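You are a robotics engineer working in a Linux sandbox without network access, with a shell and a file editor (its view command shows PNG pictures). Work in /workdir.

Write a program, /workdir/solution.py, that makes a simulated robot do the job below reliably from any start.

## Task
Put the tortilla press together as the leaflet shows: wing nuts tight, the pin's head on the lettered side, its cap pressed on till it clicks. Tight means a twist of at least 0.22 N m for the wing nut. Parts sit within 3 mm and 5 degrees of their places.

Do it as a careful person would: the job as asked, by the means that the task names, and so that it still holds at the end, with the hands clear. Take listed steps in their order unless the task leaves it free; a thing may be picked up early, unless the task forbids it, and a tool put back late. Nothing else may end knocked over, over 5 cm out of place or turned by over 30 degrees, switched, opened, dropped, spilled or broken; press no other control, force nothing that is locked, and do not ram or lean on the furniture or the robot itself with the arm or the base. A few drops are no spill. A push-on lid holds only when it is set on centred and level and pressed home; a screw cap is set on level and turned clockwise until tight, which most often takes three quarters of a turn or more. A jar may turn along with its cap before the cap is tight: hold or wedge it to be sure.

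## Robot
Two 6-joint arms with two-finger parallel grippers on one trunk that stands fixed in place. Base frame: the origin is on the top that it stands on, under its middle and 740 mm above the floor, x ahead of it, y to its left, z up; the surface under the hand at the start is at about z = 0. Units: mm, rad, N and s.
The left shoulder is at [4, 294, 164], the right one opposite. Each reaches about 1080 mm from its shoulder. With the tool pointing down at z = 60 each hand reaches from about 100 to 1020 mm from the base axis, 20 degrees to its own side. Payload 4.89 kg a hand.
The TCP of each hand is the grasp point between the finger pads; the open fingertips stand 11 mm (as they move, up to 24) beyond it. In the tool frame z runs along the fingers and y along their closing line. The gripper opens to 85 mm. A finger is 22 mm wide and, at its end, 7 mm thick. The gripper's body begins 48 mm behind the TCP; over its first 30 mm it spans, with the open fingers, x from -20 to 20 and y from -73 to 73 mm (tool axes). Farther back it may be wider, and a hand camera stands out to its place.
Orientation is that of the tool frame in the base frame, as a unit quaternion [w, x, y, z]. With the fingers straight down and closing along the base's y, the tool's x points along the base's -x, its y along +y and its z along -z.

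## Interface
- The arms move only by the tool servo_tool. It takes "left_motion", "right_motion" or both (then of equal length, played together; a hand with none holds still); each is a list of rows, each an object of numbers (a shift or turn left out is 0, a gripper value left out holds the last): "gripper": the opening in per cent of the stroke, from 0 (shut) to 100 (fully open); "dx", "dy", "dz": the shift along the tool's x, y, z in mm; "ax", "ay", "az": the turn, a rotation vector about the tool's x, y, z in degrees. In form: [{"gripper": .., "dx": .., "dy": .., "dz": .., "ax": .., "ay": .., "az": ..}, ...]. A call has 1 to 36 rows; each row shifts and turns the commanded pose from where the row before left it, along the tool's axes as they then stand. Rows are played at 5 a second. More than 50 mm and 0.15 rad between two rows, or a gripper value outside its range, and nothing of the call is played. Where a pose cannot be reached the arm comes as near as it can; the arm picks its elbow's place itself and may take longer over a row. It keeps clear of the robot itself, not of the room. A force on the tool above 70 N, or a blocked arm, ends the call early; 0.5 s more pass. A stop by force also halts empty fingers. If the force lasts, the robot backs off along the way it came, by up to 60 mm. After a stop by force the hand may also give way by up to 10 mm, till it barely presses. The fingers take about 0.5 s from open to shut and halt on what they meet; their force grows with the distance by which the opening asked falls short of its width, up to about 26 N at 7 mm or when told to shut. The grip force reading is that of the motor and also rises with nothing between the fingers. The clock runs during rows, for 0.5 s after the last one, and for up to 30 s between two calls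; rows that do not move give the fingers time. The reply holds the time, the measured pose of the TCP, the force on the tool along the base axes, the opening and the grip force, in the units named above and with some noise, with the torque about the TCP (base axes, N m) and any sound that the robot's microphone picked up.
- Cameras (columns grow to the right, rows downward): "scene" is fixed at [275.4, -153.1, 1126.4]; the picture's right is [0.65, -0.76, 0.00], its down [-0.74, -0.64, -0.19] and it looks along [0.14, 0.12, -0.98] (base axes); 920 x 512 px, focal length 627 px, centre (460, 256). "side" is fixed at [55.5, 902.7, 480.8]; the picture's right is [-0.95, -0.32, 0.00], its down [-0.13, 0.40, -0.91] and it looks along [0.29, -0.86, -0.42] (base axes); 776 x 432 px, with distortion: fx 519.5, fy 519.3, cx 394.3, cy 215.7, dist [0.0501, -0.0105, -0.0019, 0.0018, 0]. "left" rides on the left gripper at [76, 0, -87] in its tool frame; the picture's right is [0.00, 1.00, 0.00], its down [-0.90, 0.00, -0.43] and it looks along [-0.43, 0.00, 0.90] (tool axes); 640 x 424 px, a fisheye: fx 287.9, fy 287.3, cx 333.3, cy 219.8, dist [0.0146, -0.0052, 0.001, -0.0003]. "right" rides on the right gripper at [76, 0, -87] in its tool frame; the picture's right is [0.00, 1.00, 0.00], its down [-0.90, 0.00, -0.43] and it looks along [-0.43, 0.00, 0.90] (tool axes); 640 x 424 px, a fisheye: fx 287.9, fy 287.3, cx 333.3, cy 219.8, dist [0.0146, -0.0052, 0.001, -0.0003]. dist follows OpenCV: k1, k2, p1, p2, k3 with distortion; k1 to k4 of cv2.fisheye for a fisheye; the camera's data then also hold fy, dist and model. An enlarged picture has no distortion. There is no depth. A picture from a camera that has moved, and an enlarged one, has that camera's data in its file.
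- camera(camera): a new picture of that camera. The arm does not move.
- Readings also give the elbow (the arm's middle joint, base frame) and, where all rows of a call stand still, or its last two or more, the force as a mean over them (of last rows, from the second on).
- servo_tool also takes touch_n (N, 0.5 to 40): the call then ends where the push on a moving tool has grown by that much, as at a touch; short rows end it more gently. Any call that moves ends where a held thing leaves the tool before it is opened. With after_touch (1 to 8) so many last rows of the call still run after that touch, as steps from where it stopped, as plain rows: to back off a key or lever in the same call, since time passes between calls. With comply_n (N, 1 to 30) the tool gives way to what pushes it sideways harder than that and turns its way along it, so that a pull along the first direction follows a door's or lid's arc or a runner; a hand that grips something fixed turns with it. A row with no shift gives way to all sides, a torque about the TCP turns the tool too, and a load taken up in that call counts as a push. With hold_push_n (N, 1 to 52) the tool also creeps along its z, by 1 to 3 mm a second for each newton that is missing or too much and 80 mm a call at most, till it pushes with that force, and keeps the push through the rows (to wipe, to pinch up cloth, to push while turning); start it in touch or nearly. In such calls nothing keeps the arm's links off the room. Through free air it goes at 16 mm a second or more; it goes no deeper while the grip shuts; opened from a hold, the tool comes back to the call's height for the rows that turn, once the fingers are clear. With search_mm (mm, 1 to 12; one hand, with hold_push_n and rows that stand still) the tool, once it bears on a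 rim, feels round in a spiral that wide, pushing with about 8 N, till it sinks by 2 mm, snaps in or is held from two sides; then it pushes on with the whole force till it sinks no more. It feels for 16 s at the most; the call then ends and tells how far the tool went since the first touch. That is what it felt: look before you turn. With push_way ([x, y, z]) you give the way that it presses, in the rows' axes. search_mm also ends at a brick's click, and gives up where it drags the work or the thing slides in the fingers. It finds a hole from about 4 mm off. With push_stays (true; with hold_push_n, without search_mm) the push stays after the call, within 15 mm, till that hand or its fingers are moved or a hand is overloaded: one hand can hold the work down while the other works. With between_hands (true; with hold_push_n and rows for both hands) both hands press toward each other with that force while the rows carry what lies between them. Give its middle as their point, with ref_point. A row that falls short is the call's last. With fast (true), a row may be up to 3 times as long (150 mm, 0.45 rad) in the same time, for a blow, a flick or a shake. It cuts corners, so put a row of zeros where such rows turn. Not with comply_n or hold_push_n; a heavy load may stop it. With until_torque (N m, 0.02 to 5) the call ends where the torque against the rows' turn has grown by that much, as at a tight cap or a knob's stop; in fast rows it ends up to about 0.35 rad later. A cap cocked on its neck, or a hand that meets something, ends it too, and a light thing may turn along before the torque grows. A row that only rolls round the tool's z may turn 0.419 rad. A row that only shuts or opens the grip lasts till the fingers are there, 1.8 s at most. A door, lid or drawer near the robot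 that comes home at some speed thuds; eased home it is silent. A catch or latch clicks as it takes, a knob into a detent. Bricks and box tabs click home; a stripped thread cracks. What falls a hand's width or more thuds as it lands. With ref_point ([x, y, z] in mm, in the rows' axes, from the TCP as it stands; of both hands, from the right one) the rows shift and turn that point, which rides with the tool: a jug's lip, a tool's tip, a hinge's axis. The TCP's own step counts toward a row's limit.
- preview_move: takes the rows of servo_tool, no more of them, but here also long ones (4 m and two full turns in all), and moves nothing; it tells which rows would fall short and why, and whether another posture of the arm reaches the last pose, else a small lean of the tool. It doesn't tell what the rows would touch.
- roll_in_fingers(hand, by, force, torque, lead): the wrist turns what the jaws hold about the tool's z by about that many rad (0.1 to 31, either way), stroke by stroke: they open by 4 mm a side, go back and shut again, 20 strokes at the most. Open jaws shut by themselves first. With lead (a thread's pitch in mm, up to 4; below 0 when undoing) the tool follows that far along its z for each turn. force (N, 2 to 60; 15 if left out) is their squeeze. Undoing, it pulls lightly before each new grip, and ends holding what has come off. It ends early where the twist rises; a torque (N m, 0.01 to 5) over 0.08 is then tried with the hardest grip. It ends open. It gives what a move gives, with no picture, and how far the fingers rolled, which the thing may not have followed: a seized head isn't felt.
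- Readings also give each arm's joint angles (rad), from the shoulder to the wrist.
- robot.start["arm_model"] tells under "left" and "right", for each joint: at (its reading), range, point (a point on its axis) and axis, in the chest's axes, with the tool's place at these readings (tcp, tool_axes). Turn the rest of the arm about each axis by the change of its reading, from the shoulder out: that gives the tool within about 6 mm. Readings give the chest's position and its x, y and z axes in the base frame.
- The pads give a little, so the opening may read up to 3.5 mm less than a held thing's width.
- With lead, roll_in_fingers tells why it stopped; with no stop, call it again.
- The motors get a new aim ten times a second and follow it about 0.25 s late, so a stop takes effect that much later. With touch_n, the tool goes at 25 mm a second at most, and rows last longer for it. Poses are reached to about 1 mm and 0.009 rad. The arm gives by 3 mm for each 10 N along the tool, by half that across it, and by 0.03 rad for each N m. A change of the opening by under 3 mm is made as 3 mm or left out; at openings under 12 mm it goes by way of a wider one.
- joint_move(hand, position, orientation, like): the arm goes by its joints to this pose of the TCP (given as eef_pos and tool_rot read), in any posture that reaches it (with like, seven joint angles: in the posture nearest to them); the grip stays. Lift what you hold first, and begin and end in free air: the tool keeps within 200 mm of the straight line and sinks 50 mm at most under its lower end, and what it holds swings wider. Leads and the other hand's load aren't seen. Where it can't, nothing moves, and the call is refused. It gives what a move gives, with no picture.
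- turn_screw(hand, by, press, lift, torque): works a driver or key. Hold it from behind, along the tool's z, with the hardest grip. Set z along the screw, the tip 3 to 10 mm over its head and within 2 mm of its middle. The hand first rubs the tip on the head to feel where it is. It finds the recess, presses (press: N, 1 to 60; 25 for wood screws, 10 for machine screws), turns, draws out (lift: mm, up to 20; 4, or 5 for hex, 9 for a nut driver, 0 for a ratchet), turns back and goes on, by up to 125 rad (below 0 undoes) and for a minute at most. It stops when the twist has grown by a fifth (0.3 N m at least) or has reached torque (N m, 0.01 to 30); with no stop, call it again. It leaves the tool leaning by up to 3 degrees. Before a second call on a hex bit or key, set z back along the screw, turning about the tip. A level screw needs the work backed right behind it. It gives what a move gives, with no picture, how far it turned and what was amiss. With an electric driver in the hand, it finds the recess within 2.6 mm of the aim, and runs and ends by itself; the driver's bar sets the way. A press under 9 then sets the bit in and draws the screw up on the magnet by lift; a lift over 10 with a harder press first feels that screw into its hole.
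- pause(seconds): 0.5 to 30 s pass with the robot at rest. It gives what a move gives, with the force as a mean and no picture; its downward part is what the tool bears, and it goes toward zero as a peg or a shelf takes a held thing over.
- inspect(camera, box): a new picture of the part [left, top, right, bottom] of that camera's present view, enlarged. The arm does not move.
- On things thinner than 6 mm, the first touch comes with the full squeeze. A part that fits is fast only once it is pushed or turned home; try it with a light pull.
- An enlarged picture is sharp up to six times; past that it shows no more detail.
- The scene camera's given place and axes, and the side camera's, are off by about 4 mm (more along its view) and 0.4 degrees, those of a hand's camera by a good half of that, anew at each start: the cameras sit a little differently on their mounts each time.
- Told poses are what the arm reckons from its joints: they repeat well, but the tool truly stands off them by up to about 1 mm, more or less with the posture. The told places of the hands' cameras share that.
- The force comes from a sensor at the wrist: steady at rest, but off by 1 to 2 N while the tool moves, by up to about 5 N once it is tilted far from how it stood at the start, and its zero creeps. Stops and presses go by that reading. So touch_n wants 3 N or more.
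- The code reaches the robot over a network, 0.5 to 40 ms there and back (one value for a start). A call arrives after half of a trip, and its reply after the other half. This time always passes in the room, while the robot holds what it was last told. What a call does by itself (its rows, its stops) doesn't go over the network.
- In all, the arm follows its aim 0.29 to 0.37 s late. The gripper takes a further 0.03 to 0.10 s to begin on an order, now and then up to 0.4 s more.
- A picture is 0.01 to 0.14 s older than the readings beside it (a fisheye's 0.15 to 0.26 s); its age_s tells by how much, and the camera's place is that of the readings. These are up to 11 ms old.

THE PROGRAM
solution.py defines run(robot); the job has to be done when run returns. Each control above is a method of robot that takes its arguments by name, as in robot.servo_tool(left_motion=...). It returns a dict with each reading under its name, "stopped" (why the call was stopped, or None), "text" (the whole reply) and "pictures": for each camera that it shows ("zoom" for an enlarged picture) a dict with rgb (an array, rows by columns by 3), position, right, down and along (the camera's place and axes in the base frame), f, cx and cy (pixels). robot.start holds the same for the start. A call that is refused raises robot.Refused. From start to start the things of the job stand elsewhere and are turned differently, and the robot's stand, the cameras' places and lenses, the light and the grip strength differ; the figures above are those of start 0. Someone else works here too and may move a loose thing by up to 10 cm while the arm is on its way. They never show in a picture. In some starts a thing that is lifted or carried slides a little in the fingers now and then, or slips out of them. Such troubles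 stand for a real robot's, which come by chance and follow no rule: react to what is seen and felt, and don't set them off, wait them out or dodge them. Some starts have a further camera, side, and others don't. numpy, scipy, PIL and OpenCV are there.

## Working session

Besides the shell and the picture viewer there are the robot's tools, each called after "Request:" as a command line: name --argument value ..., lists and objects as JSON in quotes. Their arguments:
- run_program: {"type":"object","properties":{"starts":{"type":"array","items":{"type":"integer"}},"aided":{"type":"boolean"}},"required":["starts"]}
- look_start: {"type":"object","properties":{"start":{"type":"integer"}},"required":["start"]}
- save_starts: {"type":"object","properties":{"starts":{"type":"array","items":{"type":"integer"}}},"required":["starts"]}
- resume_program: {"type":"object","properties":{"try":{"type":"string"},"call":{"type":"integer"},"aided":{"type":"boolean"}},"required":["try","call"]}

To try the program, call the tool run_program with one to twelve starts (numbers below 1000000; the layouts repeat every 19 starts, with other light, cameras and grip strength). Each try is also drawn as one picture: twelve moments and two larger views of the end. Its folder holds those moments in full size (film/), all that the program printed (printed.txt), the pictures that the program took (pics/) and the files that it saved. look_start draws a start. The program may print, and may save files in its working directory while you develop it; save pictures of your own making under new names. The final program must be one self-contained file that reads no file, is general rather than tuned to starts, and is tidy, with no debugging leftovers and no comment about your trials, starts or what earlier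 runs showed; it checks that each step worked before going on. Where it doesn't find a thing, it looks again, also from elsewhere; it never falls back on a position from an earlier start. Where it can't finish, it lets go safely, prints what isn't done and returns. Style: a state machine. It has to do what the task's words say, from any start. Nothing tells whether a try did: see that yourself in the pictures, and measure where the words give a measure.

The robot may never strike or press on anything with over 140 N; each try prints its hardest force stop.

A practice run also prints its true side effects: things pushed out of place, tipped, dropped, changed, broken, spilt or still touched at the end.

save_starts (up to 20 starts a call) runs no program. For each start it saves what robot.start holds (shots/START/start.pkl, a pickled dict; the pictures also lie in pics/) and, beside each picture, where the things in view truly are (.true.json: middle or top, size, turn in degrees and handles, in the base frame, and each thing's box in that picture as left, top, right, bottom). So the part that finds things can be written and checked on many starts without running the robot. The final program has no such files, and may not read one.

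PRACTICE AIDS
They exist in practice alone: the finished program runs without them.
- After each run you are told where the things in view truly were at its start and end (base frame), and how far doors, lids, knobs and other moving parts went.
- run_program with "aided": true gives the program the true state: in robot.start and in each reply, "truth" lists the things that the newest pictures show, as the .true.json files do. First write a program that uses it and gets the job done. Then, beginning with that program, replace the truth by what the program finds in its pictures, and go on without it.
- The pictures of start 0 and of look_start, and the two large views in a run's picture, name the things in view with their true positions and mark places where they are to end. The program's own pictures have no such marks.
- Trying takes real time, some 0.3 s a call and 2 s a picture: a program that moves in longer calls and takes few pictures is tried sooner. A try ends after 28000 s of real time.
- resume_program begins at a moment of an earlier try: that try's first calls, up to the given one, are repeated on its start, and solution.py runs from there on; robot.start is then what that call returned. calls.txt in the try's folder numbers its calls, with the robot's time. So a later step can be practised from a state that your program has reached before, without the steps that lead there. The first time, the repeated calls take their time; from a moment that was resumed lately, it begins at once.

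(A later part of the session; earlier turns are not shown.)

View /workdir/my/a.png

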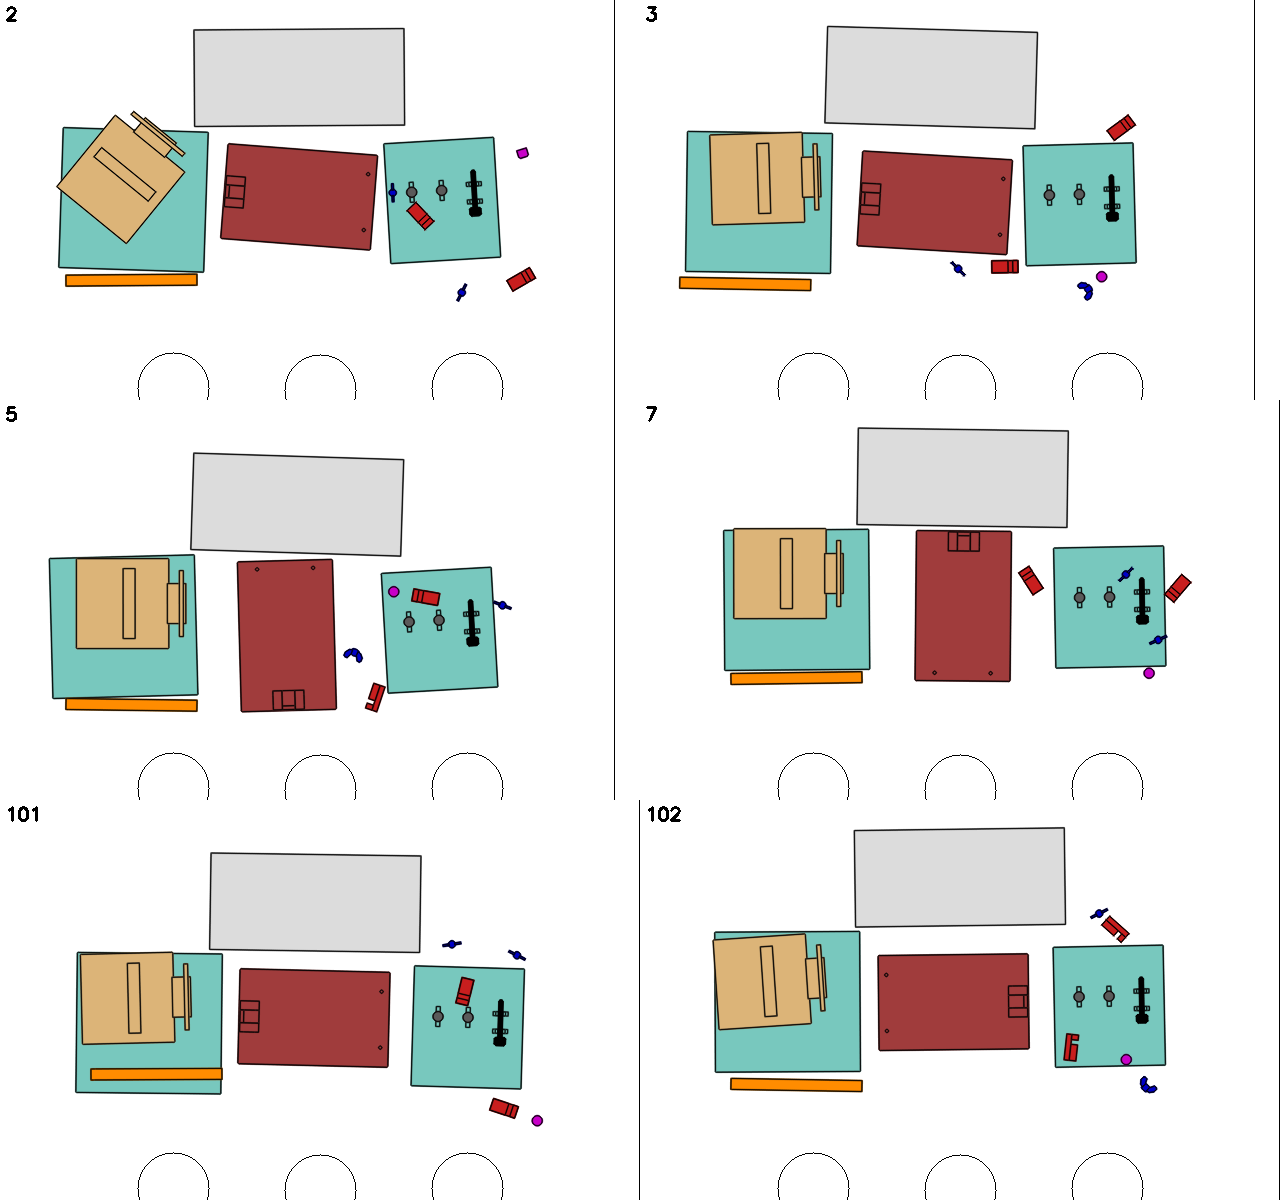

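```bash
cd /workdir && ls src dev && wc -l src/*.py && cat src/i_grip.py
```

```text
dev:
brief.sh
build.sh
calls.py
e1.py
e2.py
ex1.py
ex2.py
ex3.py
ex4.py
ex_base.py
fake.py
harness.py
inj.py
inj2.py
kin.py
kplot.py
lib.py
m1.py
m2.py
m3.py
m4.py
m5.py
m6.py
m7.py
meas.py
mk.py
mont.py
near.py
par.pkl
par.sh
par2.pkl
show.py
sub.py
t1.py
t10.py
t11.py
t12.py
t13.py
t14.py
t15.py
t16.py
t17.py
t18.py
t19.py
t2.py
t20.py
t21.py
t22.py
t23.py
t24.py
t25.py
t26.py
t27.py
t28.py
t29.py
t3.py
t30.py
t31.py
t32.py
t33.py
t34.py
t35.py
t36.py
t37.py
t38.py
t39.py
t4.py
t40.py
t41.py
t42.py
t43.py
t44.py
t45.py
t46.py
t47.py
t48.py
t49.py
t5.py
t50.py
t51.py
t52.py
t53.py
t54.py
t55.py
t56.py
t57.py
t58.py
t59.py
t6.py
t60.py
t61.py
t62.py
t63.py
t7.py
t8.py
t9.py
truth.py
w.sh
x1.py
x2.py
x3.py
x4.py
x5.py

src:
a_geom.py
b_shapes.py
c_vision.py
d_kin.py
e_room.py
f_arm.py
g_eyes.py
h_find.py
i_grip.py
j_places.py
k_skills.py
l_job.py
   223 src/a_geom.py
   154 src/b_shapes.py
   234 src/c_vision.py
    87 src/d_kin.py
    88 src/e_room.py
   282 src/f_arm.py
    60 src/g_eyes.py
   325 src/h_find.py
   295 src/i_grip.py
    98 src/j_places.py
   315 src/k_skills.py
   415 src/l_job.py
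  2576 total


# ---------------------------------------------------------------- choosing a grip

ANY_TILT = range(-180, 180, 15)
STEEPEST = 66.0
LIFT = 45.0
# The turns that leave a part as it is.
TWINS = {"plate": [frame()], "block": [frame()], "nut": spins(Z, 180), "lever": spins(X, 180),
         "washer": spins(Z, 15) + [turn(X, 180) @ spin for spin in spins(Z, 15)],
         "pin": spins(Z, 15), "cap": spins(Z, 15)}


class Grip:
    """A way to hold a part: the tool's pose in the part's frame, and the point between the pads."""

    def __init__(self, tool, point, width, cost):
        self.tool, self.point, self.width, self.cost = tool, np.array(point, float), width, cost


def pinches(point, camera, approach, width, pads, tilts=(0,), best_tilt=0, cost=0.0, flip_cost=0.0):
    """Grips about a point, tilted about the closing line. Pads are (aside, how far the tips reach beyond it)."""
    square = frame(point, np.column_stack([camera, np.cross(approach, camera), approach]))
    return [Grip(square @ turn(Z, flip) @ turn(Y, tilt) @ shift(aside, 0, reach - fingertip(width)), point, width,
                 cost + flip_cost * bool(flip) + abs(tilt - best_tilt) / 25 + 0.7 * rank)
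            for flip in (0, 180) for tilt in tilts for rank, (aside, reach) in enumerate(pads)]


def skew_pinches(degrees):
    """Grips on the wing tips of a nut that lies on one wing, so that the closing line is askew to them."""
    camera, tips = turn(Z, degrees)[:3, 1], np.array([(side * 18, 0, 14.3) for side in SIDES])
    grips = [grip for tip in tips for grip in pinches(
        tips.mean(0) + (tip @ camera) * camera, camera, -Z, 35, [(0, 1), (10.3, 0.7), (-10.3, 0.7)],
        [side * tilt for side in SIDES for tilt in range(30, 136, 15)], cost=3)]
    return [grip for grip in grips
            if (np.abs(carry(inverse(grip.tool), tips)[:, ::2]) < (10.5, fingertip(35))).all()]


GRIPS = {
    "plate": pinches((BAR_X, 0, 40), Y, -Z, 24, [(0, 15)]),
    "block": (pinches((BLOCK_HOLE, 0, 0), X, -Z, 24, [(0, 6), (0, 1)], ANY_TILT, flip_cost=0.5)
              + pinches((0, 0, 0), Y, -Z, 52, [(0, 5), (0, 1), (4, 2), (-4, 2)], ANY_TILT, cost=2)
              + [grip for side in SIDES for grip in pinches((6, 0, 0), X, side * Y, 24, [(0, 4), (0, -2)],
                                                            range(-45, 46, 15), cost=5)]),
    "washer": (pinches((0, 0, 0), X, -Z, 20, [(0, 4)], flip_cost=0.1)
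               + pinches((0, 0, 0), X, -Z, 20, [(9.3, 3.3), (11.4, 1.8)], (62,), 62, cost=2, flip_cost=0.1)
               + pinches((0, 0, 0), X, -Z, 20, [(6, 4), (8.5, 3)], range(15, 91, 15), cost=2, flip_cost=0.1)),
    "nut": (pinches((0, 0, 5), X, -Z, 14, [(0, 2), (4, 2), (-4, 2)], ANY_TILT)
            + pinches((0, 0, 14.3), Y, -Z, 36, [(0, 7), (0, 4), (0, 2), (6, 4), (-6, 4), (7, 3), (-7, 3),
                                                (9, 2), (-9, 2), (10, 1.2), (-10, 1.2)], ANY_TILT, cost=1)
            + pinches((0, 0, 14), X, -Z, 4, [(0, 3.5)], cost=2) + skew_pinches(19) + skew_pinches(-19)
            + [grip for side in SIDES for grip in pinches((0, 0, 9.7), X, side * Y, 19, [(0, 2.2)], cost=5)]),
    "lever": [grip for x, cost in ((65, 0), (100, 3), (140, 4), (180, 6))
              for approach, width, pads in ((-Z, 22, [(0, 6), (0, 2)]), (-Y, 24, [(0, 1), (0, -2)]))
              for grip in pinches((x, 0, 0), -X, approach, width, pads, range(-45, 46, 15), cost=cost, flip_cost=2)],
    "pin": pinches((0, 0, 8), Z, X, 22, [(-4, 4), (-6, 3), (0, 5)], range(-45, 46, 15), 45, flip_cost=3),
    "cap": pinches((0, 0, 8), X, -Z, 20, [(3, 4), (0, 4), (-3, 4), (6, 4), (-6, 4), (5, 2), (-5, 2), (0, 1.5)],
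                   range(0, 181, 15), 60, flip_cost=0.1) + pinches((0, 0, 8), X, -Z, 20, [(-3, 4), (-6, 4), (-5, 2)],
                                                                   range(-165, 0, 15), -60, cost=1),
}


def levelled(kind, pose):
    """A round part's pose, spun so that its y lies level."""
    across = carry(inverse(frame(rotation=pose[:3, :3])), np.cross(Z, pose[:3, 2]))
    return pose @ turn(Z, heading(across) - 90) if len(TWINS[kind]) > 2 else pose


def approach_way(tool):
    """The steepest way down that keeps a thing between the open fingers."""
    return unit(tool[2, 1] * tool[:3, 1] - Z)


def awkwardness(arm, tool):
    """How little a tool pose is liked, for its lean and the posture that it takes."""
    if -tool[2, 2] < np.cos(np.radians(STEEPEST)) or (joints := arm.linkage.solve(tool)) is None:
        return np.inf
    reach = np.linalg.norm(tool[:2, 3] - arm.linkage.foot[:2])
    return ((angle(tool[:3, 2], -Z) / 40) ** 2 + 3 * abs(tool[2, 1]) + abs(reach - 450) / 250
            + (joints[5] / 2.6) ** 4 + (np.cos(joints[4]) / 0.75) ** 4)


def leeway(arm, tools, opening, ignore=(), others=None):
    """The hand's least gap to anything at these poses; below zero where the arm cannot pass through them."""
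    postures = [arm.reaches(tool, others, with_hand=False, width=opening) for tool in tools]
    if any(joints is None for joints in postures) or np.abs(np.diff(postures, axis=0)).max(initial=0) > 1.2:
        return -1.0
    return min(arm.room.hand_distance(tool, opening, ignore) for tool in tools)


def tightness(room_left):
    return 4 / (min(room_left, 6) + 0.3) if room_left > 0.25 else np.inf


class Stance:
    """Where a hand takes or sets a part, and how wide it opens there."""

    def __init__(self, cost, part, tool, opening):
        self.cost, self.part, self.tool, self.opening = cost, part, tool, opening


def least_cost(arm, grip, poses):
    return min((awkwardness(arm, pose @ grip.tool) for pose in poses), default=np.inf) + tightness(np.inf)


def best_stance(arm, grip, poses, rate, limit):
    """The best stance with this grip on a part at any of the poses, if one costs less than the limit.

    Rate gives the further cost and the opening for a tool pose.
    """
    rated = [(awkwardness(arm, pose @ grip.tool), pose) for pose in poses]
    best = None
    for cost, pose in sorted(rated, key=lambda entry: entry[0]):
        if cost + tightness(np.inf) >= limit:
            break
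        extra, opening = rate(arm, grip, pose @ grip.tool)
        if cost + extra < limit:
            limit = cost + extra
            best = Stance(limit, pose, pose @ grip.tool, opening)
    return best


def rate_taking(arm, grip, tool):
    path = [moved(tool, -back * approach_way(tool)) for back in (0, 10, 22, LIFT)]
    openings = [(cost, grip.width + more) for cost, more in ((0, 14), (1, 7), (3, 4))
                if arm.room.hand_distance(tool, grip.width + more) > 0]
    if not openings or arm.overhead(path[-1], width=grip.width + 14) is None:
        return np.inf, 0
    return min((cost + tightness(leeway(arm, path, opening)), opening) for cost, opening in openings)


def lies_of(thing):
    return [levelled(thing.kind, thing.pose) @ twin for twin in TWINS[thing.kind]]


class Plan:
    """How a part gets from where it lies to a pose: which arm, with which grip."""

    def __init__(self, arm, grip, take, put):
        self.arm, self.grip, self.take, self.put = arm, grip, take, put

    def passable(self, thing):
        """Whether the arm has a free way between the two stances with the thing in its fingers."""
        arm, lifted = self.arm, moved(self.take.tool, -LIFT * approach_way(self.take.tool))
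        arm.load, arm.hold = thing, inverse(self.grip.tool)
        poses = arm.way_between(lifted, arm.linkage.solve(lifted), self.put.tool)
        arm.load = None
        return poses is not None


def plan_move(thing, holds, lies, rate_lying, goals, rate_goal):
    """The best plan that takes the thing from one of the lies to one of the goals, or None.

    The holds to choose from are pairs of an arm and a grip.
    """
    options = []
    for arm, grip in holds:
        taking = least_cost(arm, grip, lies)
        if taking < np.inf:
            putting = least_cost(arm, grip, goals)
            options.append((grip.cost + taking + putting, putting, arm, grip))
    best, limit = None, 60.0
    for floor, putting_floor, arm, grip in sorted(options, key=lambda option: option[0]):
        if floor >= limit:
            break
        take = best_stance(arm, grip, lies, rate_lying, limit - grip.cost - putting_floor)
        put = take and best_stance(arm, grip, goals, rate_goal, limit - grip.cost - take.cost)
        if put and Plan(arm, grip, take, put).passable(thing):
            best, limit = Plan(arm, grip, take, put), grip.cost + take.cost + put.cost - 0.2
    return best


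# ---------------------------------------------------------------- setting a part down to take it anew

# The rolls at which a part may be let go of: the handy ones, as it rights itself from a slight roll,
# and those from which it has to be moved once more.
RESTS = {"plate": ([0], []), "lever": ([0, 28, -28], []), "washer": ([0, 30], []), "pin": ([95.5], []),
         "block": ([0, 15, -15], [90, -90]), "nut": ([0, 20], [114]), "cap": ([90, 0], [])}


def free_spots(arms, thing):
    """A few level places for the thing's middle, with room about them and in easy reach."""
    room, radius = arms[0].room, min(thing.shape.radius, 50)
    standing = np.vstack([carry(other.pose, other.shape.skin[other.shape.skin[:, 2] > BOARD_TOP + 1]
                                if other.kind in BOARDS else other.shape.skin)
                          for other in room.things if other is not thing])[:, :2]
    spots = []
    for x, y in product(range(170, 601, 25), range(-475, 476, 25)):
        around = min(np.linalg.norm(standing - (x, y), axis=1).min(),
                     room.wall_distance(np.array([[x, y, 30, 120]]))) - radius
        reach = min(np.linalg.norm(arm.linkage.foot[:2] - (x, y)) for arm in arms)
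        if around > 15:
            way = np.linalg.norm(thing.middle[:2] - (x, y))
            spots.append((abs(reach - 450) / 3 + way / 12 - min(around, 70), x, y))
    chosen = []
    for _, x, y in sorted(spots):
        if len(chosen) < 4 and all(np.linalg.norm(other[:2] - (x, y)) > 70 for other in chosen):
            heights = [room.height(point, [thing]) for point in circle(radius + 6, (x, y), 8)]
            if np.ptp(heights) < 1 and heights[0] < BASE_TOP - 5:
                chosen.append(np.array([x, y, heights[0]]))
    # To be rolled over, the lever juts out from a board, which leaves room for a finger under it.
    for board in room.all("plate board") if thing.kind == "lever" else []:
        inner = board.shape.half[:2] - 24
        chosen += [carry(board.pose, (*inner * spot, BOARD_TOP)) for side in SIDES for along in (-0.6, 0.6)
                   for spot in ((side, along), (along, side))]
    return chosen


def resting_poses(room, thing, spots, lie):
    """The poses in which the thing, tilted as in the lie, has room on the spots."""
    lie = frame(rotation=levelled(thing.kind, lie)[:3, :3]) @ shift(*-thing.shape.centre)
    lie = moved(lie, -Z * carry(lie, thing.shape.corners)[:, 2].min())
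    poses = []
    for spot, spin in product(spots, spins(Z, 30)):
        pose = frame(spot) @ spin @ lie
        balls = np.insert(carry(pose, thing.shape.skin) + 12 * Z, 3, 10, axis=1)
        if min(room.thing_distance(balls, [thing]), room.wall_distance(balls), balls[:, 0].min() - TRUNK_FRONT) > 0:
            poses += [pose @ twin for twin in TWINS[thing.kind] if len(TWINS[thing.kind]) < 3 or abs(twin[0, 0]) > 0.99]
    return poses


def rate_resting(thing):
    def rate(arm, grip, tool):
        # A part may be let go of just above the table, unless one finger lies under it.
        path = [moved(tool, rise * Z) for rise in (3 if abs(tool[2, 1]) < 0.4 else 0, 20, 45)]
        return tightness(leeway(arm, path, grip.width + 8, [thing])), grip.width + 8
    return rate


def plan_rest(arms, holds, thing):
    """The best plan to set the thing down on a free spot, in the handiest way that it can be."""
    spots, rate = free_spots(arms, thing), rate_resting(thing)
    handy, unhandy = ([resting_poses(arms[0].room, thing, spots, turn(X, roll)) for roll in rolls]
                      for rolls in RESTS[thing.kind])

    def plan_to(poses):
        return plan_move(thing, holds, lies_of(thing), rate_taking, poses, rate)

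    for poses in handy:
        if plan := plan_to(poses):
            return plan
    for poses in filter(plan_to, unhandy):
        while onward := plan_move(thing, holds, poses, rate, sum(handy, []), rate):
            if plan := plan_to([onward.take.part]):
                return plan
            poses = [pose for pose in poses if pose is not onward.take.part]
    elsewhere = [spot for spot in spots if np.linalg.norm((spot - thing.middle)[:2]) > 30]
    return plan_to(resting_poses(arms[0].room, thing, elsewhere, thing.pose))


# ---------------------------------------------------------------- drawing a small thing out of a corner

DRAG_LEG = 45.0


def ways_out(arms, thing):
    """The directions in which the thing can slide freely, first those that lead to where it can be taken."""
    room, skin = arms[0].room, carry(thing.pose, thing.shape.skin)
    others = [other for other in room.things if other is not thing]
    standing = np.vstack([carry(other.pose, other.shape.skin) for other in others])
    standing = standing[standing[:, 2] > skin[:, 2].min() + 4, :2]

    def merit(offset):
        end = thing.middle + offset
        around = min(np.linalg.norm(standing - end[:2], axis=1).min(), room.wall_distance(np.array([[*end, 60]])))
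        return min(around, end[0] - TRUNK_FRONT + 20, 90) - np.linalg.norm(offset) / 6

    def free(offset):
        swept = np.vstack([skin + step + 1.5 * Z for step in np.linspace(0, offset, 13)[1:]])
        return min(other.shape.distance(carry(inverse(other.pose), swept)) for other in others) > -0.5

    def takeable(offset):
        lies = [moved(lie, offset) for lie in lies_of(thing)]
        return any(best_stance(arm, grip, lies, rate_taking, 60) for arm, grip in product(arms, GRIPS[thing.kind]))

    offsets = [np.append(spot, 0) for far in (DRAG_LEG, 80, 120, 160) for spot in circle(far, sides=36)]
    offsets = list(filter(free, sorted(offsets, key=merit, reverse=True)))
    return map(unit, chain(filter(takeable, offsets[:12]), offsets))


def plan_drag(arms, thing):
    """How shut fingertips can draw a small thing one leg into the open: an arm and its first and last pose, or None."""
    skin = carry(thing.pose, thing.shape.skin)
    top = skin[skin[:, 2] > skin[:, 2].max() - 1].mean(0)
    tools = [(arm, upright(top, yaw) @ shift(0, aside, -fingertip(0)))
             for arm in arms for yaw in range(0, 360, 30) for aside in (0, 7, -7)]
    tools = [(arm, tool) for arm, tool in sorted(tools, key=lambda entry: awkwardness(*entry))
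             if awkwardness(arm, tool) < 6 and leeway(arm, [tool], 0, [thing]) > 1
             and arm.overhead(moved(tool, LIFT * Z), width=0) is not None]
    for way in ways_out(arms, thing) if tools else []:
        for arm, tool in tools:
            steps = [LIFT * Z, *np.linspace(0, DRAG_LEG * way, 5), DRAG_LEG * way + LIFT * Z]
            if leeway(arm, [moved(tool, step) for step in steps], 0, [thing]) > 1:
                return arm, tool, moved(tool, DRAG_LEG * way)
    return None
```

```bash
cd /workdir && cat dev/kin.py && cat dev/par.sh && cat dev/build.sh
```

```text
# whole job on random layouts with a kinematic stand-in: finds dead ends of the planner
import lib
from lib import *
cv2.setNumThreads(1)
def layout(seed):
    R=np.random.default_rng(seed); s=int(R.integers(56,75)); d=('049' if s<63 else '050')+f'_start{s}'
    D=runlog(d); snap=[e['snap'] for e in D['log'] if e['what']=='snap'][0]
    o=np.array([R.choice([0,0,-50]),R.choice([0,0,-50,-100]),0.]); T=[]; room=Room(); room.front,room.right=748+o[0],-588+o[1]
    def free(t,gapmm,skip=()):
        pts=carry(t.pose,t.shape.skin)
        if pts[:,0].max()>room.front+(40 if t.kind=='leaflet' else -5): return False
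        if min(np.linalg.norm(pts[:,:2]-c,axis=1).min() for c in((4,294),(4,-294),(0,0)))<105: return False
        for u in T:
            if u in skip: continue
            lifted=pts+(1.5*Z if u.kind in BOARDS else 0)
            if u.shape.distance(carry(inverse(u.pose),lifted))<(0.2 if u.kind in BOARDS and t.kind not in FIXTURES else gapmm): return False
            if u.kind not in BOARDS and t.shape.distance(carry(inverse(t.pose)@u.pose,u.shape.skin))<gapmm: return False
        return True
    def put(kind,f,gapmm=4,tries=400):
        for k in range(tries):
            p=f(k)
            if p is None: continue
            t=Thing(kind,p)
            if free(t,gapmm): T.append(t); room.things=T; return t
        raise ValueError(kind)
    U=lambda a:R.uniform(-a,a)
    yaw=R.choice([-90,-90,-90,0,90,180,0,180]) if not os.environ.get('ANY') else R.uniform(-180,180)
    put('leaflet',lambda k:moved(shift(525+U(7),58+U(20))@turn(Z,U(2)),o))
    put('base',lambda k:moved(shift(378+U(20+k/5),52+U(15+k/5))@turn(Z,yaw+U(5)),o),8)
    pb=put('plate board',lambda k:moved(shift(388+U(12),388+U(15+k/5))@turn(Z,-90+U(2)),o),8)
    fb=put('fittings board',lambda k:moved(shift(376+U(10),-243+U(6+k/5))@turn(Z,-89+U(3)),o),8)
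    py=-90 if R.random()<.6 else R.uniform(-180,180)
    put('plate',lambda k:frame(pb.middle*(1,1,0)+(40+U(15),10+U(25),10))@turn(Z,py+U(4))@shift(*-SHAPES['plate'].centre*(1,1,0)))
    def rest(kind,x,y,lie,yaw):
        sh=SHAPES[kind]; p=turn(Z,yaw)@lie@shift(*-sh.centre); p=moved(p,np.array([x,y,0])+o); c=carry(p,sh.corners)
        low=c[c[:,2]<c[:,2].min()+2]; hs=[room.height(q) for q in low[::max(1,len(low)//8)]]; h=room.height(carry(p,sh.centre))
        if h>11 or (np.ptp(hs)>1 and kind!='lever'): return None
        return moved(p,(h-c[:,2].min())*Z)
    ly=R.choice([-90,-90,-90,90]); 
    put('lever',lambda k:rest('lever',R.uniform(205,285),R.choice([378,R.uniform(150,480)]),frame(),ly+U(R.choice([2,25]))))
    for kind,h in HOLDERS:
        p=fb.pose@shift(*h); T.append(Thing(kind,p if kind=='washer' else p@turn(X,-90)@shift(z=-45.5)))
    for kind,lies in(('block',[0,0,0,0,90,-90]),)*2+(('nut',[0,0,0,0,114]),)*2+(('cap',[0,0,0,90]),):
        roll=R.choice(lies); put(kind,lambda k:rest(kind,R.uniform(180,555),R.uniform(-410,20),turn(X,roll),U(180)),6)
    return D,snap,room,yaw
class Bot:
    class Refused(Exception): pass
    def __init__(s,D,snap):
        s.start={**D['start'],**snap['start']}; s.st={k:v for k,v in s.start.items() if k!='pictures'}; s.t=0; s.L={}; s.P={}; s.stop=0
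        for h in('left','right'):
            s.L[h]=Linkage(s.start['arm_model'][h],np.array(s.start['chest position'])); s.P[h]=PARKED[h]; s.set(h); s.start.update(s.st)
    def set(s,h):
        q=s.L[h].solve(s.P[h]); assert q is not None,(h,s.P[h])
        x,y,z,w=Rotation.from_matrix(s.P[h][:3,:3]).as_quat()
        s.st.update({h+'_eef_pos':s.P[h][:3,3].tolist(),h+'_tool_rot':[w,x,y,z],h+'_joint angles':np.insert(q,2,0).tolist()})
    def servo_tool(s,left_motion=None,right_motion=None,**kw):
        for h,rows in(('left',left_motion),('right',right_motion)):
            if not rows: continue
            for r in rows:
                v=np.array([r.get(k,0) for k in('dx','dy','dz','ax','ay','az')],float); v[3:]=np.radians(v[3:]); s.P[h]=s.P[h]@twist(v)
                if 'gripper' in r: s.st[h+'_width']=max(r['gripper']*.85,s.stop)
            s.t+=.2*len(rows)+.5; s.set(h)
        return dict(s.st,t=s.t,stopped=None,text='')
class V:
    def __init__(s,p): s.pose=p
Arm.picture=lambda s,box:V(s.eye())
lib.best_fit=lambda thing,starts,*a:(.95,starts[0]); lib.best_lie=lib.best_lever_lie=lambda thing,v:(.95,thing.pose)
lib.refine=lambda sights,pose,*a,**k:pose; lib.locate_base=lambda base,*a:base.pose; lib.measure_hold=lambda *a:None
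def lower(arm,goal,way,force=5,beyond=0): arm.glide(moved(arm.pose,way*shortfall(arm,goal,way))); return 0.
lib.lower=lower; lib.start_thread=lambda arm:True; lib.press_together=lambda *a:True
def screw_down(arm,seat): arm.load=None; arm.glide(moved(arm.pose,3*Z)); return True
lib.screw_down=screw_down
_take=take
def take2(arm,thing,grip,stance):
    arm.robot.stop=grip.width
    try: _take(arm,thing,grip,stance)
    finally: arm.robot.stop=0
    arm.hold=inverse(grip.tool)
lib.take=take2
_sd=set_down
def set_down2(arm,stance):
    th=arm.load; _sd(arm,stance); pose=stance.part
    if th.kind in('block','nut','washer','lever') and .8<abs(pose[2,2])<.999:
        mid=carry(pose,th.shape.centre); up=pose[:3,2]*np.sign(pose[2,2]); Q=turn(np.cross(up,Z),angle(up,Z))@frame(rotation=pose[:3,:3])@shift(*-th.shape.centre)
        pose=moved(Q,(*mid[:2],arm.room.height(mid,[th])-carry(Q,th.shape.corners)[:,2].min()))
    th.pose=pose; arm.robot.out.append('s:'+th.kind[:2])
lib.set_down=set_down2
def build(seed):
    D,snap,room,yaw=layout(seed); bot=Bot(D,snap); bot.out=[]; job=Job(bot); job.room.things+=room.things; job.room.front,job.room.right=room.front,room.right
    job.ready=True
    def survey():
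        job.overview(); job.ruled_out.clear(); return job.choose
    job.survey=survey; job.get_ready=lambda:job.choose
    lib.print=lambda s:bot.out.append(f'[{job.place and job.place.name[:8]}: {s[-44:]}]')
    return job,bot
if __name__=='__main__':
    lib.MOST_SETBACKS=4
    for seed in range(*map(int,sys.argv[1].split(','))):
        try: job,bot=build(seed)
        except ValueError as e: print(seed,'no layout',e); continue
        t0=time.time(); b=job.base
        try: job.run()
        except Exception as e: import traceback; bot.out.append(traceback.format_exc()[-500:])
        print(seed,'OK ' if len(job.placed)==11-1 else 'BAD',b.pose[:2,3].round(),round(heading(b.pose[:3,0])),(job.room.front,job.room.right) if len(job.placed)<10 else '',*[o for o in bot.out if 'not done' not in o],f'{time.time()-t0:.0f}s',flush=True)
#!/bin/bash
export OMP_NUM_THREADS=1 OPENBLAS_NUM_THREADS=1; cd /workdir/dev
python3 $1 ${2:-0,1,2,3,4,5,6,7,8} > /tmp/a.txt 2>&1 &  python3 $1 ${3:-9,10,11,12,13,14,15,16,18} > /tmp/b.txt 2>&1; wait; cat /tmp/a.txt /tmp/b.txt
#!/bin/bash
# usage: build.sh [dev tail file]   (no argument: the final program)
cd /workdir
if [ -z "$1" ]; then cat src/*.py > solution.py; else cat src/*.py dev/harness.py "$@" > solution.py; fi
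python3 -c "import ast;ast.parse(open('solution.py').read())" && wc -l solution.py
```

```bash
cd /workdir && cat src/e_room.py src/f_arm.py
```

```text
# ---------------------------------------------------------------- the room

TABLE_WIDTH, TRUNK_FRONT = 1200.0, 135.0
TALL = ("base", "plate", "lever", "leaflet")
MAST = np.array([[0, 0, 20, 0, 0, 60, 75], [0, 0, 60, -20, 0, 1000, 20]], float)


class Trouble(Exception):
    """A step did not go as it should."""


class Mishap(Trouble):
    """A thing has been moved or has slipped, through no fault of the plan."""


class Thing:
    """Something on the table, with its pose as last seen or carried."""

    def __init__(self, kind, pose):
        self.kind, self.shape, self.pose, self.examined = kind, SHAPES[kind], pose, False
        self.berth = 12.0 if kind == "leaflet" else 0.0

    @property
    def middle(self):
        return carry(self.pose, self.shape.centre)

    def distance(self, balls):
        return self.shape.distance(carry(inverse(self.pose), balls[:, :3]), balls[:, 3] + self.berth / 2)


class Room:
    """The table with its things, and the walls ahead and to the right with their shelf and sill."""

    def __init__(self):
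        self.things = []
        self.front, self.right = np.inf, -np.inf

    def all(self, kind):
        return [thing for thing in self.things if thing.kind == kind]

    def first(self, kind):
        return next(iter(self.all(kind)), None)

    def wall_distance(self, balls):
        x, y, z, radius = balls.T
        shelf = np.maximum(self.front - 235 - x, 770 - z)
        sill = np.max([y - self.right - 60, x - self.front + 600, 320 - z], 0)
        return float((np.min([self.front - 8 - x, y - self.right - 2, shelf, sill], 0) - radius).min())

    def thing_distance(self, balls, ignore=()):
        return min([float((balls[:, 2] - balls[:, 3]).min())]
                   + [thing.distance(balls) for thing in self.things if thing not in ignore])

    def depth(self, point):
        """How far the point lies inside the table or a thing; below zero in the open."""
        return -self.thing_distance(np.append(point, 0)[None])

    def hand_distance(self, tool, width, ignore=()):
        """The least gap between the hand, finely modelled, and the table or a thing on it."""
        fingers, points = jaws(round(width))
        world = carry(tool, points)
        least = float(world[:, 2].min())
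        for thing in self.things:
            if thing not in ignore and np.linalg.norm(thing.middle - tool[:3, 3]) < thing.shape.radius + 170:
                near = thing.shape.distance(carry(inverse(thing.pose), world), thing.berth)
                if near < 12:
                    near = min(near, fingers.distance(carry(inverse(tool) @ thing.pose, thing.shape.skin)))
                least = min(least, near)
        return least

    def hides(self, points, eye, skip=None):
        """Whether a tall thing stands between the eye and any of the points."""
        return any(thing.shape.hides(carry(inverse(thing.pose), points), carry(inverse(thing.pose), eye), 0).any()
                   for thing in self.things if thing is not skip and thing.kind in TALL)

    def floors(self, ignore=()):
        """The four corners of each level top that a part may lie on."""
        boxes = [(thing.pose, solid.corners.min(0), solid.corners.max(0)) for thing in self.things
                 if thing not in ignore for solid in thing.shape.solids[:FLATS.get(thing.kind, 0)]]
        return [carry(pose, [(x0, y0, top), (x1, y0, top), (x1, y1, top), (x0, y1, top)])
                for pose, (x0, y0, _), (x1, y1, top) in boxes]

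    def height(self, point, ignore=()):
        """The top of whatever flat thing lies under the point."""
        return max((floor[:, 2].mean() for floor in self.floors(ignore) if cv2.pointPolygonTest(
            floor[:, :2].astype(np.float32), (float(point[0]), float(point[1])), False) > 0), default=0.0)


# ---------------------------------------------------------------- moving an arm

DOWN = turn(Y, 180)
ROW_LIMIT = 36
FREE_STRIDE, NEAR_STRIDE, ROW_TURN = 46.0, 14.0, 8.2
# The room that a moving arm keeps to itself, its partner, the walls and the things; and what it may give up of that.
MARGINS, CONCESSION = np.array([21.0, 25.0, 4.0, 14.0]), np.array([3.0, 6.0, 2.0, 6.0])
# The other arm has to keep this much farther from an upper arm and its elbow.
ELBOW_BERTH = 22.0


def upright(position, yaw=0.0, pitch=0.0):
    """A tool pose with the fingers down; at yaw 0 the camera is on the robot's side."""
    return frame(position, (turn(Z, yaw) @ DOWN @ turn(Y, pitch))[:3, :3])


def between(start, end, stride=NEAR_STRIDE, swing=ROW_TURN):
    """Evenly spaced poses along the straight way from start, up to and with the end."""
    distance, degrees = gap(start, end)
    count = max(1, int(np.ceil(max(distance / stride, degrees / swing))))
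    step = untwist(inverse(start) @ end)
    return [start @ twist(step * (k + 1) / count) for k in range(count)]


def rows_through(start, poses):
    rows = []
    for pose in poses:
        step = untwist(inverse(start) @ pose)
        rows.append(dict(zip(("dx", "dy", "dz", "ax", "ay", "az"), np.r_[step[:3], np.degrees(step[3:])].tolist())))
        start = pose
    return rows


def effort(one, two):
    """Roughly the seconds that the way between two sets of joint angles takes."""
    return float(np.linalg.norm((np.asarray(one) - two) * (2.6, 2.2, 1.8, 1.4, 1.4, 1.3)))


def carry_balls(pose, balls):
    return np.column_stack([carry(pose, balls[:, :3]), balls[:, 3]])


class Arm:
    """One arm: its readings, what it holds, and moves that keep clear of the room."""

    def __init__(self, robot, name, room):
        self.robot, self.name, self.room = robot, name, room
        self.linkage = Linkage(robot.start["arm_model"][name], np.array(robot.start["chest position"]))
        self.partner, self.load, self.hold, self.held_width = None, None, None, 0.0
        self.mount, self.idle_force, self.margins, self.clicked = CAMERA_MOUNT, np.zeros(3), MARGINS, False
        self.note(robot.start)

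    def note(self, reply):
        w, x, y, z = reply[f"{self.name}_tool_rot"]
        self.pose = frame(reply[f"{self.name}_eef_pos"], Rotation.from_quat([x, y, z, w]).as_matrix())
        self.joints = np.delete(reply[f"{self.name}_joint angles"], 2)
        self.width = float(np.clip(reply[f"{self.name}_width"], 0, STROKE))
        self.force = np.array(reply.get(f"{self.name}_mean force", reply[f"{self.name}_wrist_force"]))
        self.torque = np.array(reply[f"{self.name}_wrist_torque"])
        self.clicked |= any(sound in str(reply.get("heard")) for sound in ("snap", "click"))
        if self.load:
            self.load.pose = self.pose @ self.hold

    def tare(self):
        """Keep what the wrist reads while the hand touches nothing."""
        self.idle_force = self.force

    # The room that a posture leaves

    def hand(self, tool, width=None):
        """Balls round the hand and what it holds."""
        balls = hand_balls(round(self.width if width is None else width))
        if self.load:
            balls = np.vstack([balls, carry_balls(self.hold, self.load.shape.balls)])
        return carry_balls(tool, balls)

    def body(self, joints=None):
        """Capsules round the whole arm."""
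        capsules, tool = self.linkage.capsules(self.joints if joints is None else joints)
        capsules[2:4, 6] += ELBOW_BERTH
        hand = self.hand(tool)
        return np.vstack([capsules, np.column_stack([hand[:, :3], hand[:, :3] + 0.01, hand[:, 3]])])

    def clearance(self, postures, others=None, with_hand=True, width=None):
        """The room beyond each of the margins at these joint angles. Others are the partner's capsules."""
        others = np.vstack([MAST, self.partner.body() if others is None else others])
        elbows, links, hands, own = [], [], [], np.inf
        for joints in postures:
            capsules, tool = self.linkage.capsules(joints)
            hand = self.hand(tool, width)
            own = min(own, separation(np.vstack([beads(capsules[5:]), hand]), capsules[:3]),
                      separation(hand, capsules[4:6]) + 12)
            elbows.append(beads(capsules[2:4]))
            links.append(beads(capsules[2:]))
            hands.append(hand)
        whole = np.vstack(links + hands)
        things = self.room.thing_distance(whole if with_hand else np.vstack(links), [self.load])
        partner = min(separation(whole, others), separation(np.vstack(elbows), others) - ELBOW_BERTH)
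        return np.array([own, partner, self.room.wall_distance(whole), things]) - self.margins

    def reaches(self, pose, others=None, with_hand=True, width=None):
        """The joint angles for a pose that leaves room enough, else None."""
        joints = self.linkage.solve(pose)
        if joints is not None and self.clearance([joints], others, with_hand, width).min() >= 0:
            return joints
        return None

    def free_near(self, pose):
        """The pose itself, or the nearest one beside it that leaves room enough."""
        offsets = [np.zeros(3)] + [far * side * axis for far in (20, 50, 90) for axis in (X, Y, Z) for side in SIDES]
        nearby = (moved(pose, offset) for offset in offsets)
        return next((near for near in nearby if self.reaches(near) is not None), pose)

    def overhead(self, pose, others=None, width=None):
        """The lowest pose straight over this one from which the arm may swing freely."""
        least = None
        for above in (moved(pose, rise * Z) for rise in range(0, 241, 20)):
            joints = self.linkage.solve(above)
            if joints is None:
                break
            room_left = self.clearance([joints], others, width=width)
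            if room_left.min() >= 0:
                return above
            least = np.minimum(room_left[:3], 0) - 1 if least is None else least
            if (room_left[:3] < least).any():
                break
        return None

    # Finding a way

    def postures_between(self, start, end, fineness):
        count = max(1, int(np.ceil(effort(start, end) * fineness)))
        return [start + (end - start) * (k + 1) / count for k in range(count)]

    def waypoints(self, ends):
        """Postures to try on a way: over its ends, beside them, then all over the room."""
        for offset in [rise * Z for rise in (70, 150, 260)] + [(*aside, 10) for aside in circle(110, sides=6)]:
            for joints in ends:
                yield moved(self.linkage.chain(joints)[-1], offset)
        chance = np.random.default_rng(0)
        for _ in range(300):
            yield upright(chance.uniform((230, -450, 170), (560, 450, 460)), chance.uniform(-180, 180))

    def route(self, start, goal):
        """The corners of a short free way through joint space, or None."""
        least = np.minimum(0, self.clearance([start]) - 1)
        nodes, free = [start, goal], {}
        spare = (joints for joints in map(self.reaches, self.waypoints([start, goal])) if joints is not None)
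        for extra in (0, 6, 15, 15, 25):
            nodes += islice(spare, extra)
            costs = np.array([[effort(a, b) + 0.3 for b in nodes] for a in nodes])
            while True:
                for (a, b), clear in free.items():
                    costs[a, b] = costs[b, a] = costs[a, b] * clear
                before = dijkstra(costs, indices=1, return_predecessors=True)[1]
                if before[0] < 0:
                    break
                way = [0]
                while way[-1] != 1:
                    way.append(before[way[-1]])
                for a, b in zip(way, way[1:]):
                    if (a, b) not in free:
                        steps = self.postures_between(nodes[a], nodes[b], 14)
                        free[a, b] = all((self.clearance(some) >= least).all() for some in (steps[::-5], steps))
                    if not free[a, b]:
                        break
                else:
                    return [nodes[k] for k in way]
        return None

    def sweep(self, corners):
        """Tool poses, a row apart, along a way through joint space."""
        poses = [self.linkage.chain(corners[0])[-1]]
        for start, end in zip(corners, corners[1:]):
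            fine = [self.linkage.chain(joints)[-1] for joints in self.postures_between(start, end, 30)]
            for pose, after in zip(fine, fine[1:]):
                distance, degrees = gap(poses[-1], after)
                if distance > FREE_STRIDE or degrees > ROW_TURN:
                    poses.append(pose)
            poses.append(fine[-1])
        return poses[1:]

    def way_between(self, start, joints, goal):
        """Tool poses that rise out of the clutter, swing over and sink to the goal; None where there is no way."""
        leave, enter = self.overhead(start), self.overhead(goal)
        leave, joints = (start, joints) if leave is None else (leave, self.linkage.solve(leave))
        corners = None if enter is None else self.route(joints, self.linkage.solve(enter))
        if corners is None:
            return None
        poses = between(start, leave, 25) if gap(start, leave)[0] > 1 else []
        poses += self.sweep(corners)[:-1] + [enter]
        return poses + (between(enter, goal, 25) if gap(enter, goal)[0] > 1 else [])

    # Moving

    def call(self, rows, partner_rows=None, **options):
        if partner_rows:
            options[f"{self.partner.name}_motion"] = partner_rows
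        reply = self.robot.servo_tool(**{f"{self.name}_motion": rows}, **options)
        for arm in (self, self.partner):
            arm.note(reply)
        if self.load and self.width < min(1.0, self.held_width - 0.8):
            lost, self.load = self.load, None
            self.room.things.remove(lost)
            raise Mishap(f"the {lost.kind} slipped out of the fingers")
        return reply

    def follow(self, poses):
        """Go through poses that lie a row apart."""
        steps = [step for start, end in zip([self.pose] + poses, poses) for step in between(start, end, 49.5, 8.5)]
        rows = rows_through(self.pose, steps) + [{}] * 3
        for first in range(0, len(rows), ROW_LIMIT):
            reply = self.call(rows[first:first + ROW_LIMIT])
            if reply["stopped"]:
                raise Trouble(f"the {self.name} arm was stopped: {reply['stopped']}")
        if gap(self.pose, poses[-1])[0] > 9:
            raise Trouble(f"the {self.name} arm fell short")

    def glide(self, pose, stride=NEAR_STRIDE):
        self.follow(between(self.pose, pose, stride))

    def feel(self, offset, force, stride=1.5):
        """Shift by the offset, but stop at a touch of this force. Tells whether there was one."""
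        rows = rows_through(self.pose, between(self.pose, moved(self.pose, offset), stride)) + [{}]
        return any(self.call(rows[first:first + ROW_LIMIT], touch_n=force)["stopped"]
                   for first in range(0, len(rows), ROW_LIMIT))

    def settle(self, pose, spot, way, tolerance=0.35):
        """Bring a spot of the tool closely in line with where the pose has it, coming along the way.

        The joints stick on small steps, so each correction backs off first.
        """
        self.glide(pose)
        for _ in range(6):
            miss = carry(pose, spot) - carry(self.pose, spot)
            across = miss - (miss @ way) * way
            if np.linalg.norm(across) < tolerance:
                return
            aim = moved(self.pose, 0.75 * miss)
            aside = moved(aim, -3 * unit(across) - 5 * way)
            self.follow([aside, aside, moved(aim, -4 * way), aim])

    def travel(self, goal):
        poses = self.way_between(self.pose, self.joints, goal)
        if poses is None:
            self.margins = MARGINS - CONCESSION
            poses, self.margins = self.way_between(self.pose, self.joints, goal), MARGINS
        if poses is None:
            raise Trouble(f"no free way for the {self.name} arm")
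        self.follow(poses)

    def open(self, width=STROKE):
        if abs(width - self.width) > 2.5:
            self.call([{"gripper": 100 * min(width, STROKE) / STROKE}, {}])

    def shut(self, stops=()):
        """Shut the fingers, by way of these openings."""
        self.call([row for width in (*stops, 0) for row in ({"gripper": 100 * width / STROKE}, {})] + [{}])

    # Taking pictures

    def eye(self, tool=None):
        return (self.pose if tool is None else tool) @ self.mount

    def picture(self, box):
        picture = self.robot.inspect(camera=self.name, box=[int(edge) for edge in box])["pictures"]["zoom"]
        own, other = (arm.linkage.capsules(arm.joints)[0] for arm in (self, self.partner))
        view = View(picture, self.eye(), [(None, jaws(round(self.width))[0], self.pose)],
                    np.vstack([MAST, own[:4], other]))
        view.mind(self.room.things)
        return view

    def zoom(self, point, size):
        """An enlarged picture of what lies within the size (mm) round the point."""
        lens = self.robot.start["pictures"][self.name]
        sight = carry(inverse(self.eye()), point)
        limits = np.array(lens["rgb"].shape[1::-1])
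        half = np.clip(lens["f"] * np.arctan(size / 2 / np.linalg.norm(sight)), 54, 150)
        middle = np.clip(fisheye_pixels(lens, sight), half, limits - half)
        return self.picture(np.r_[middle - half, middle + half])
```

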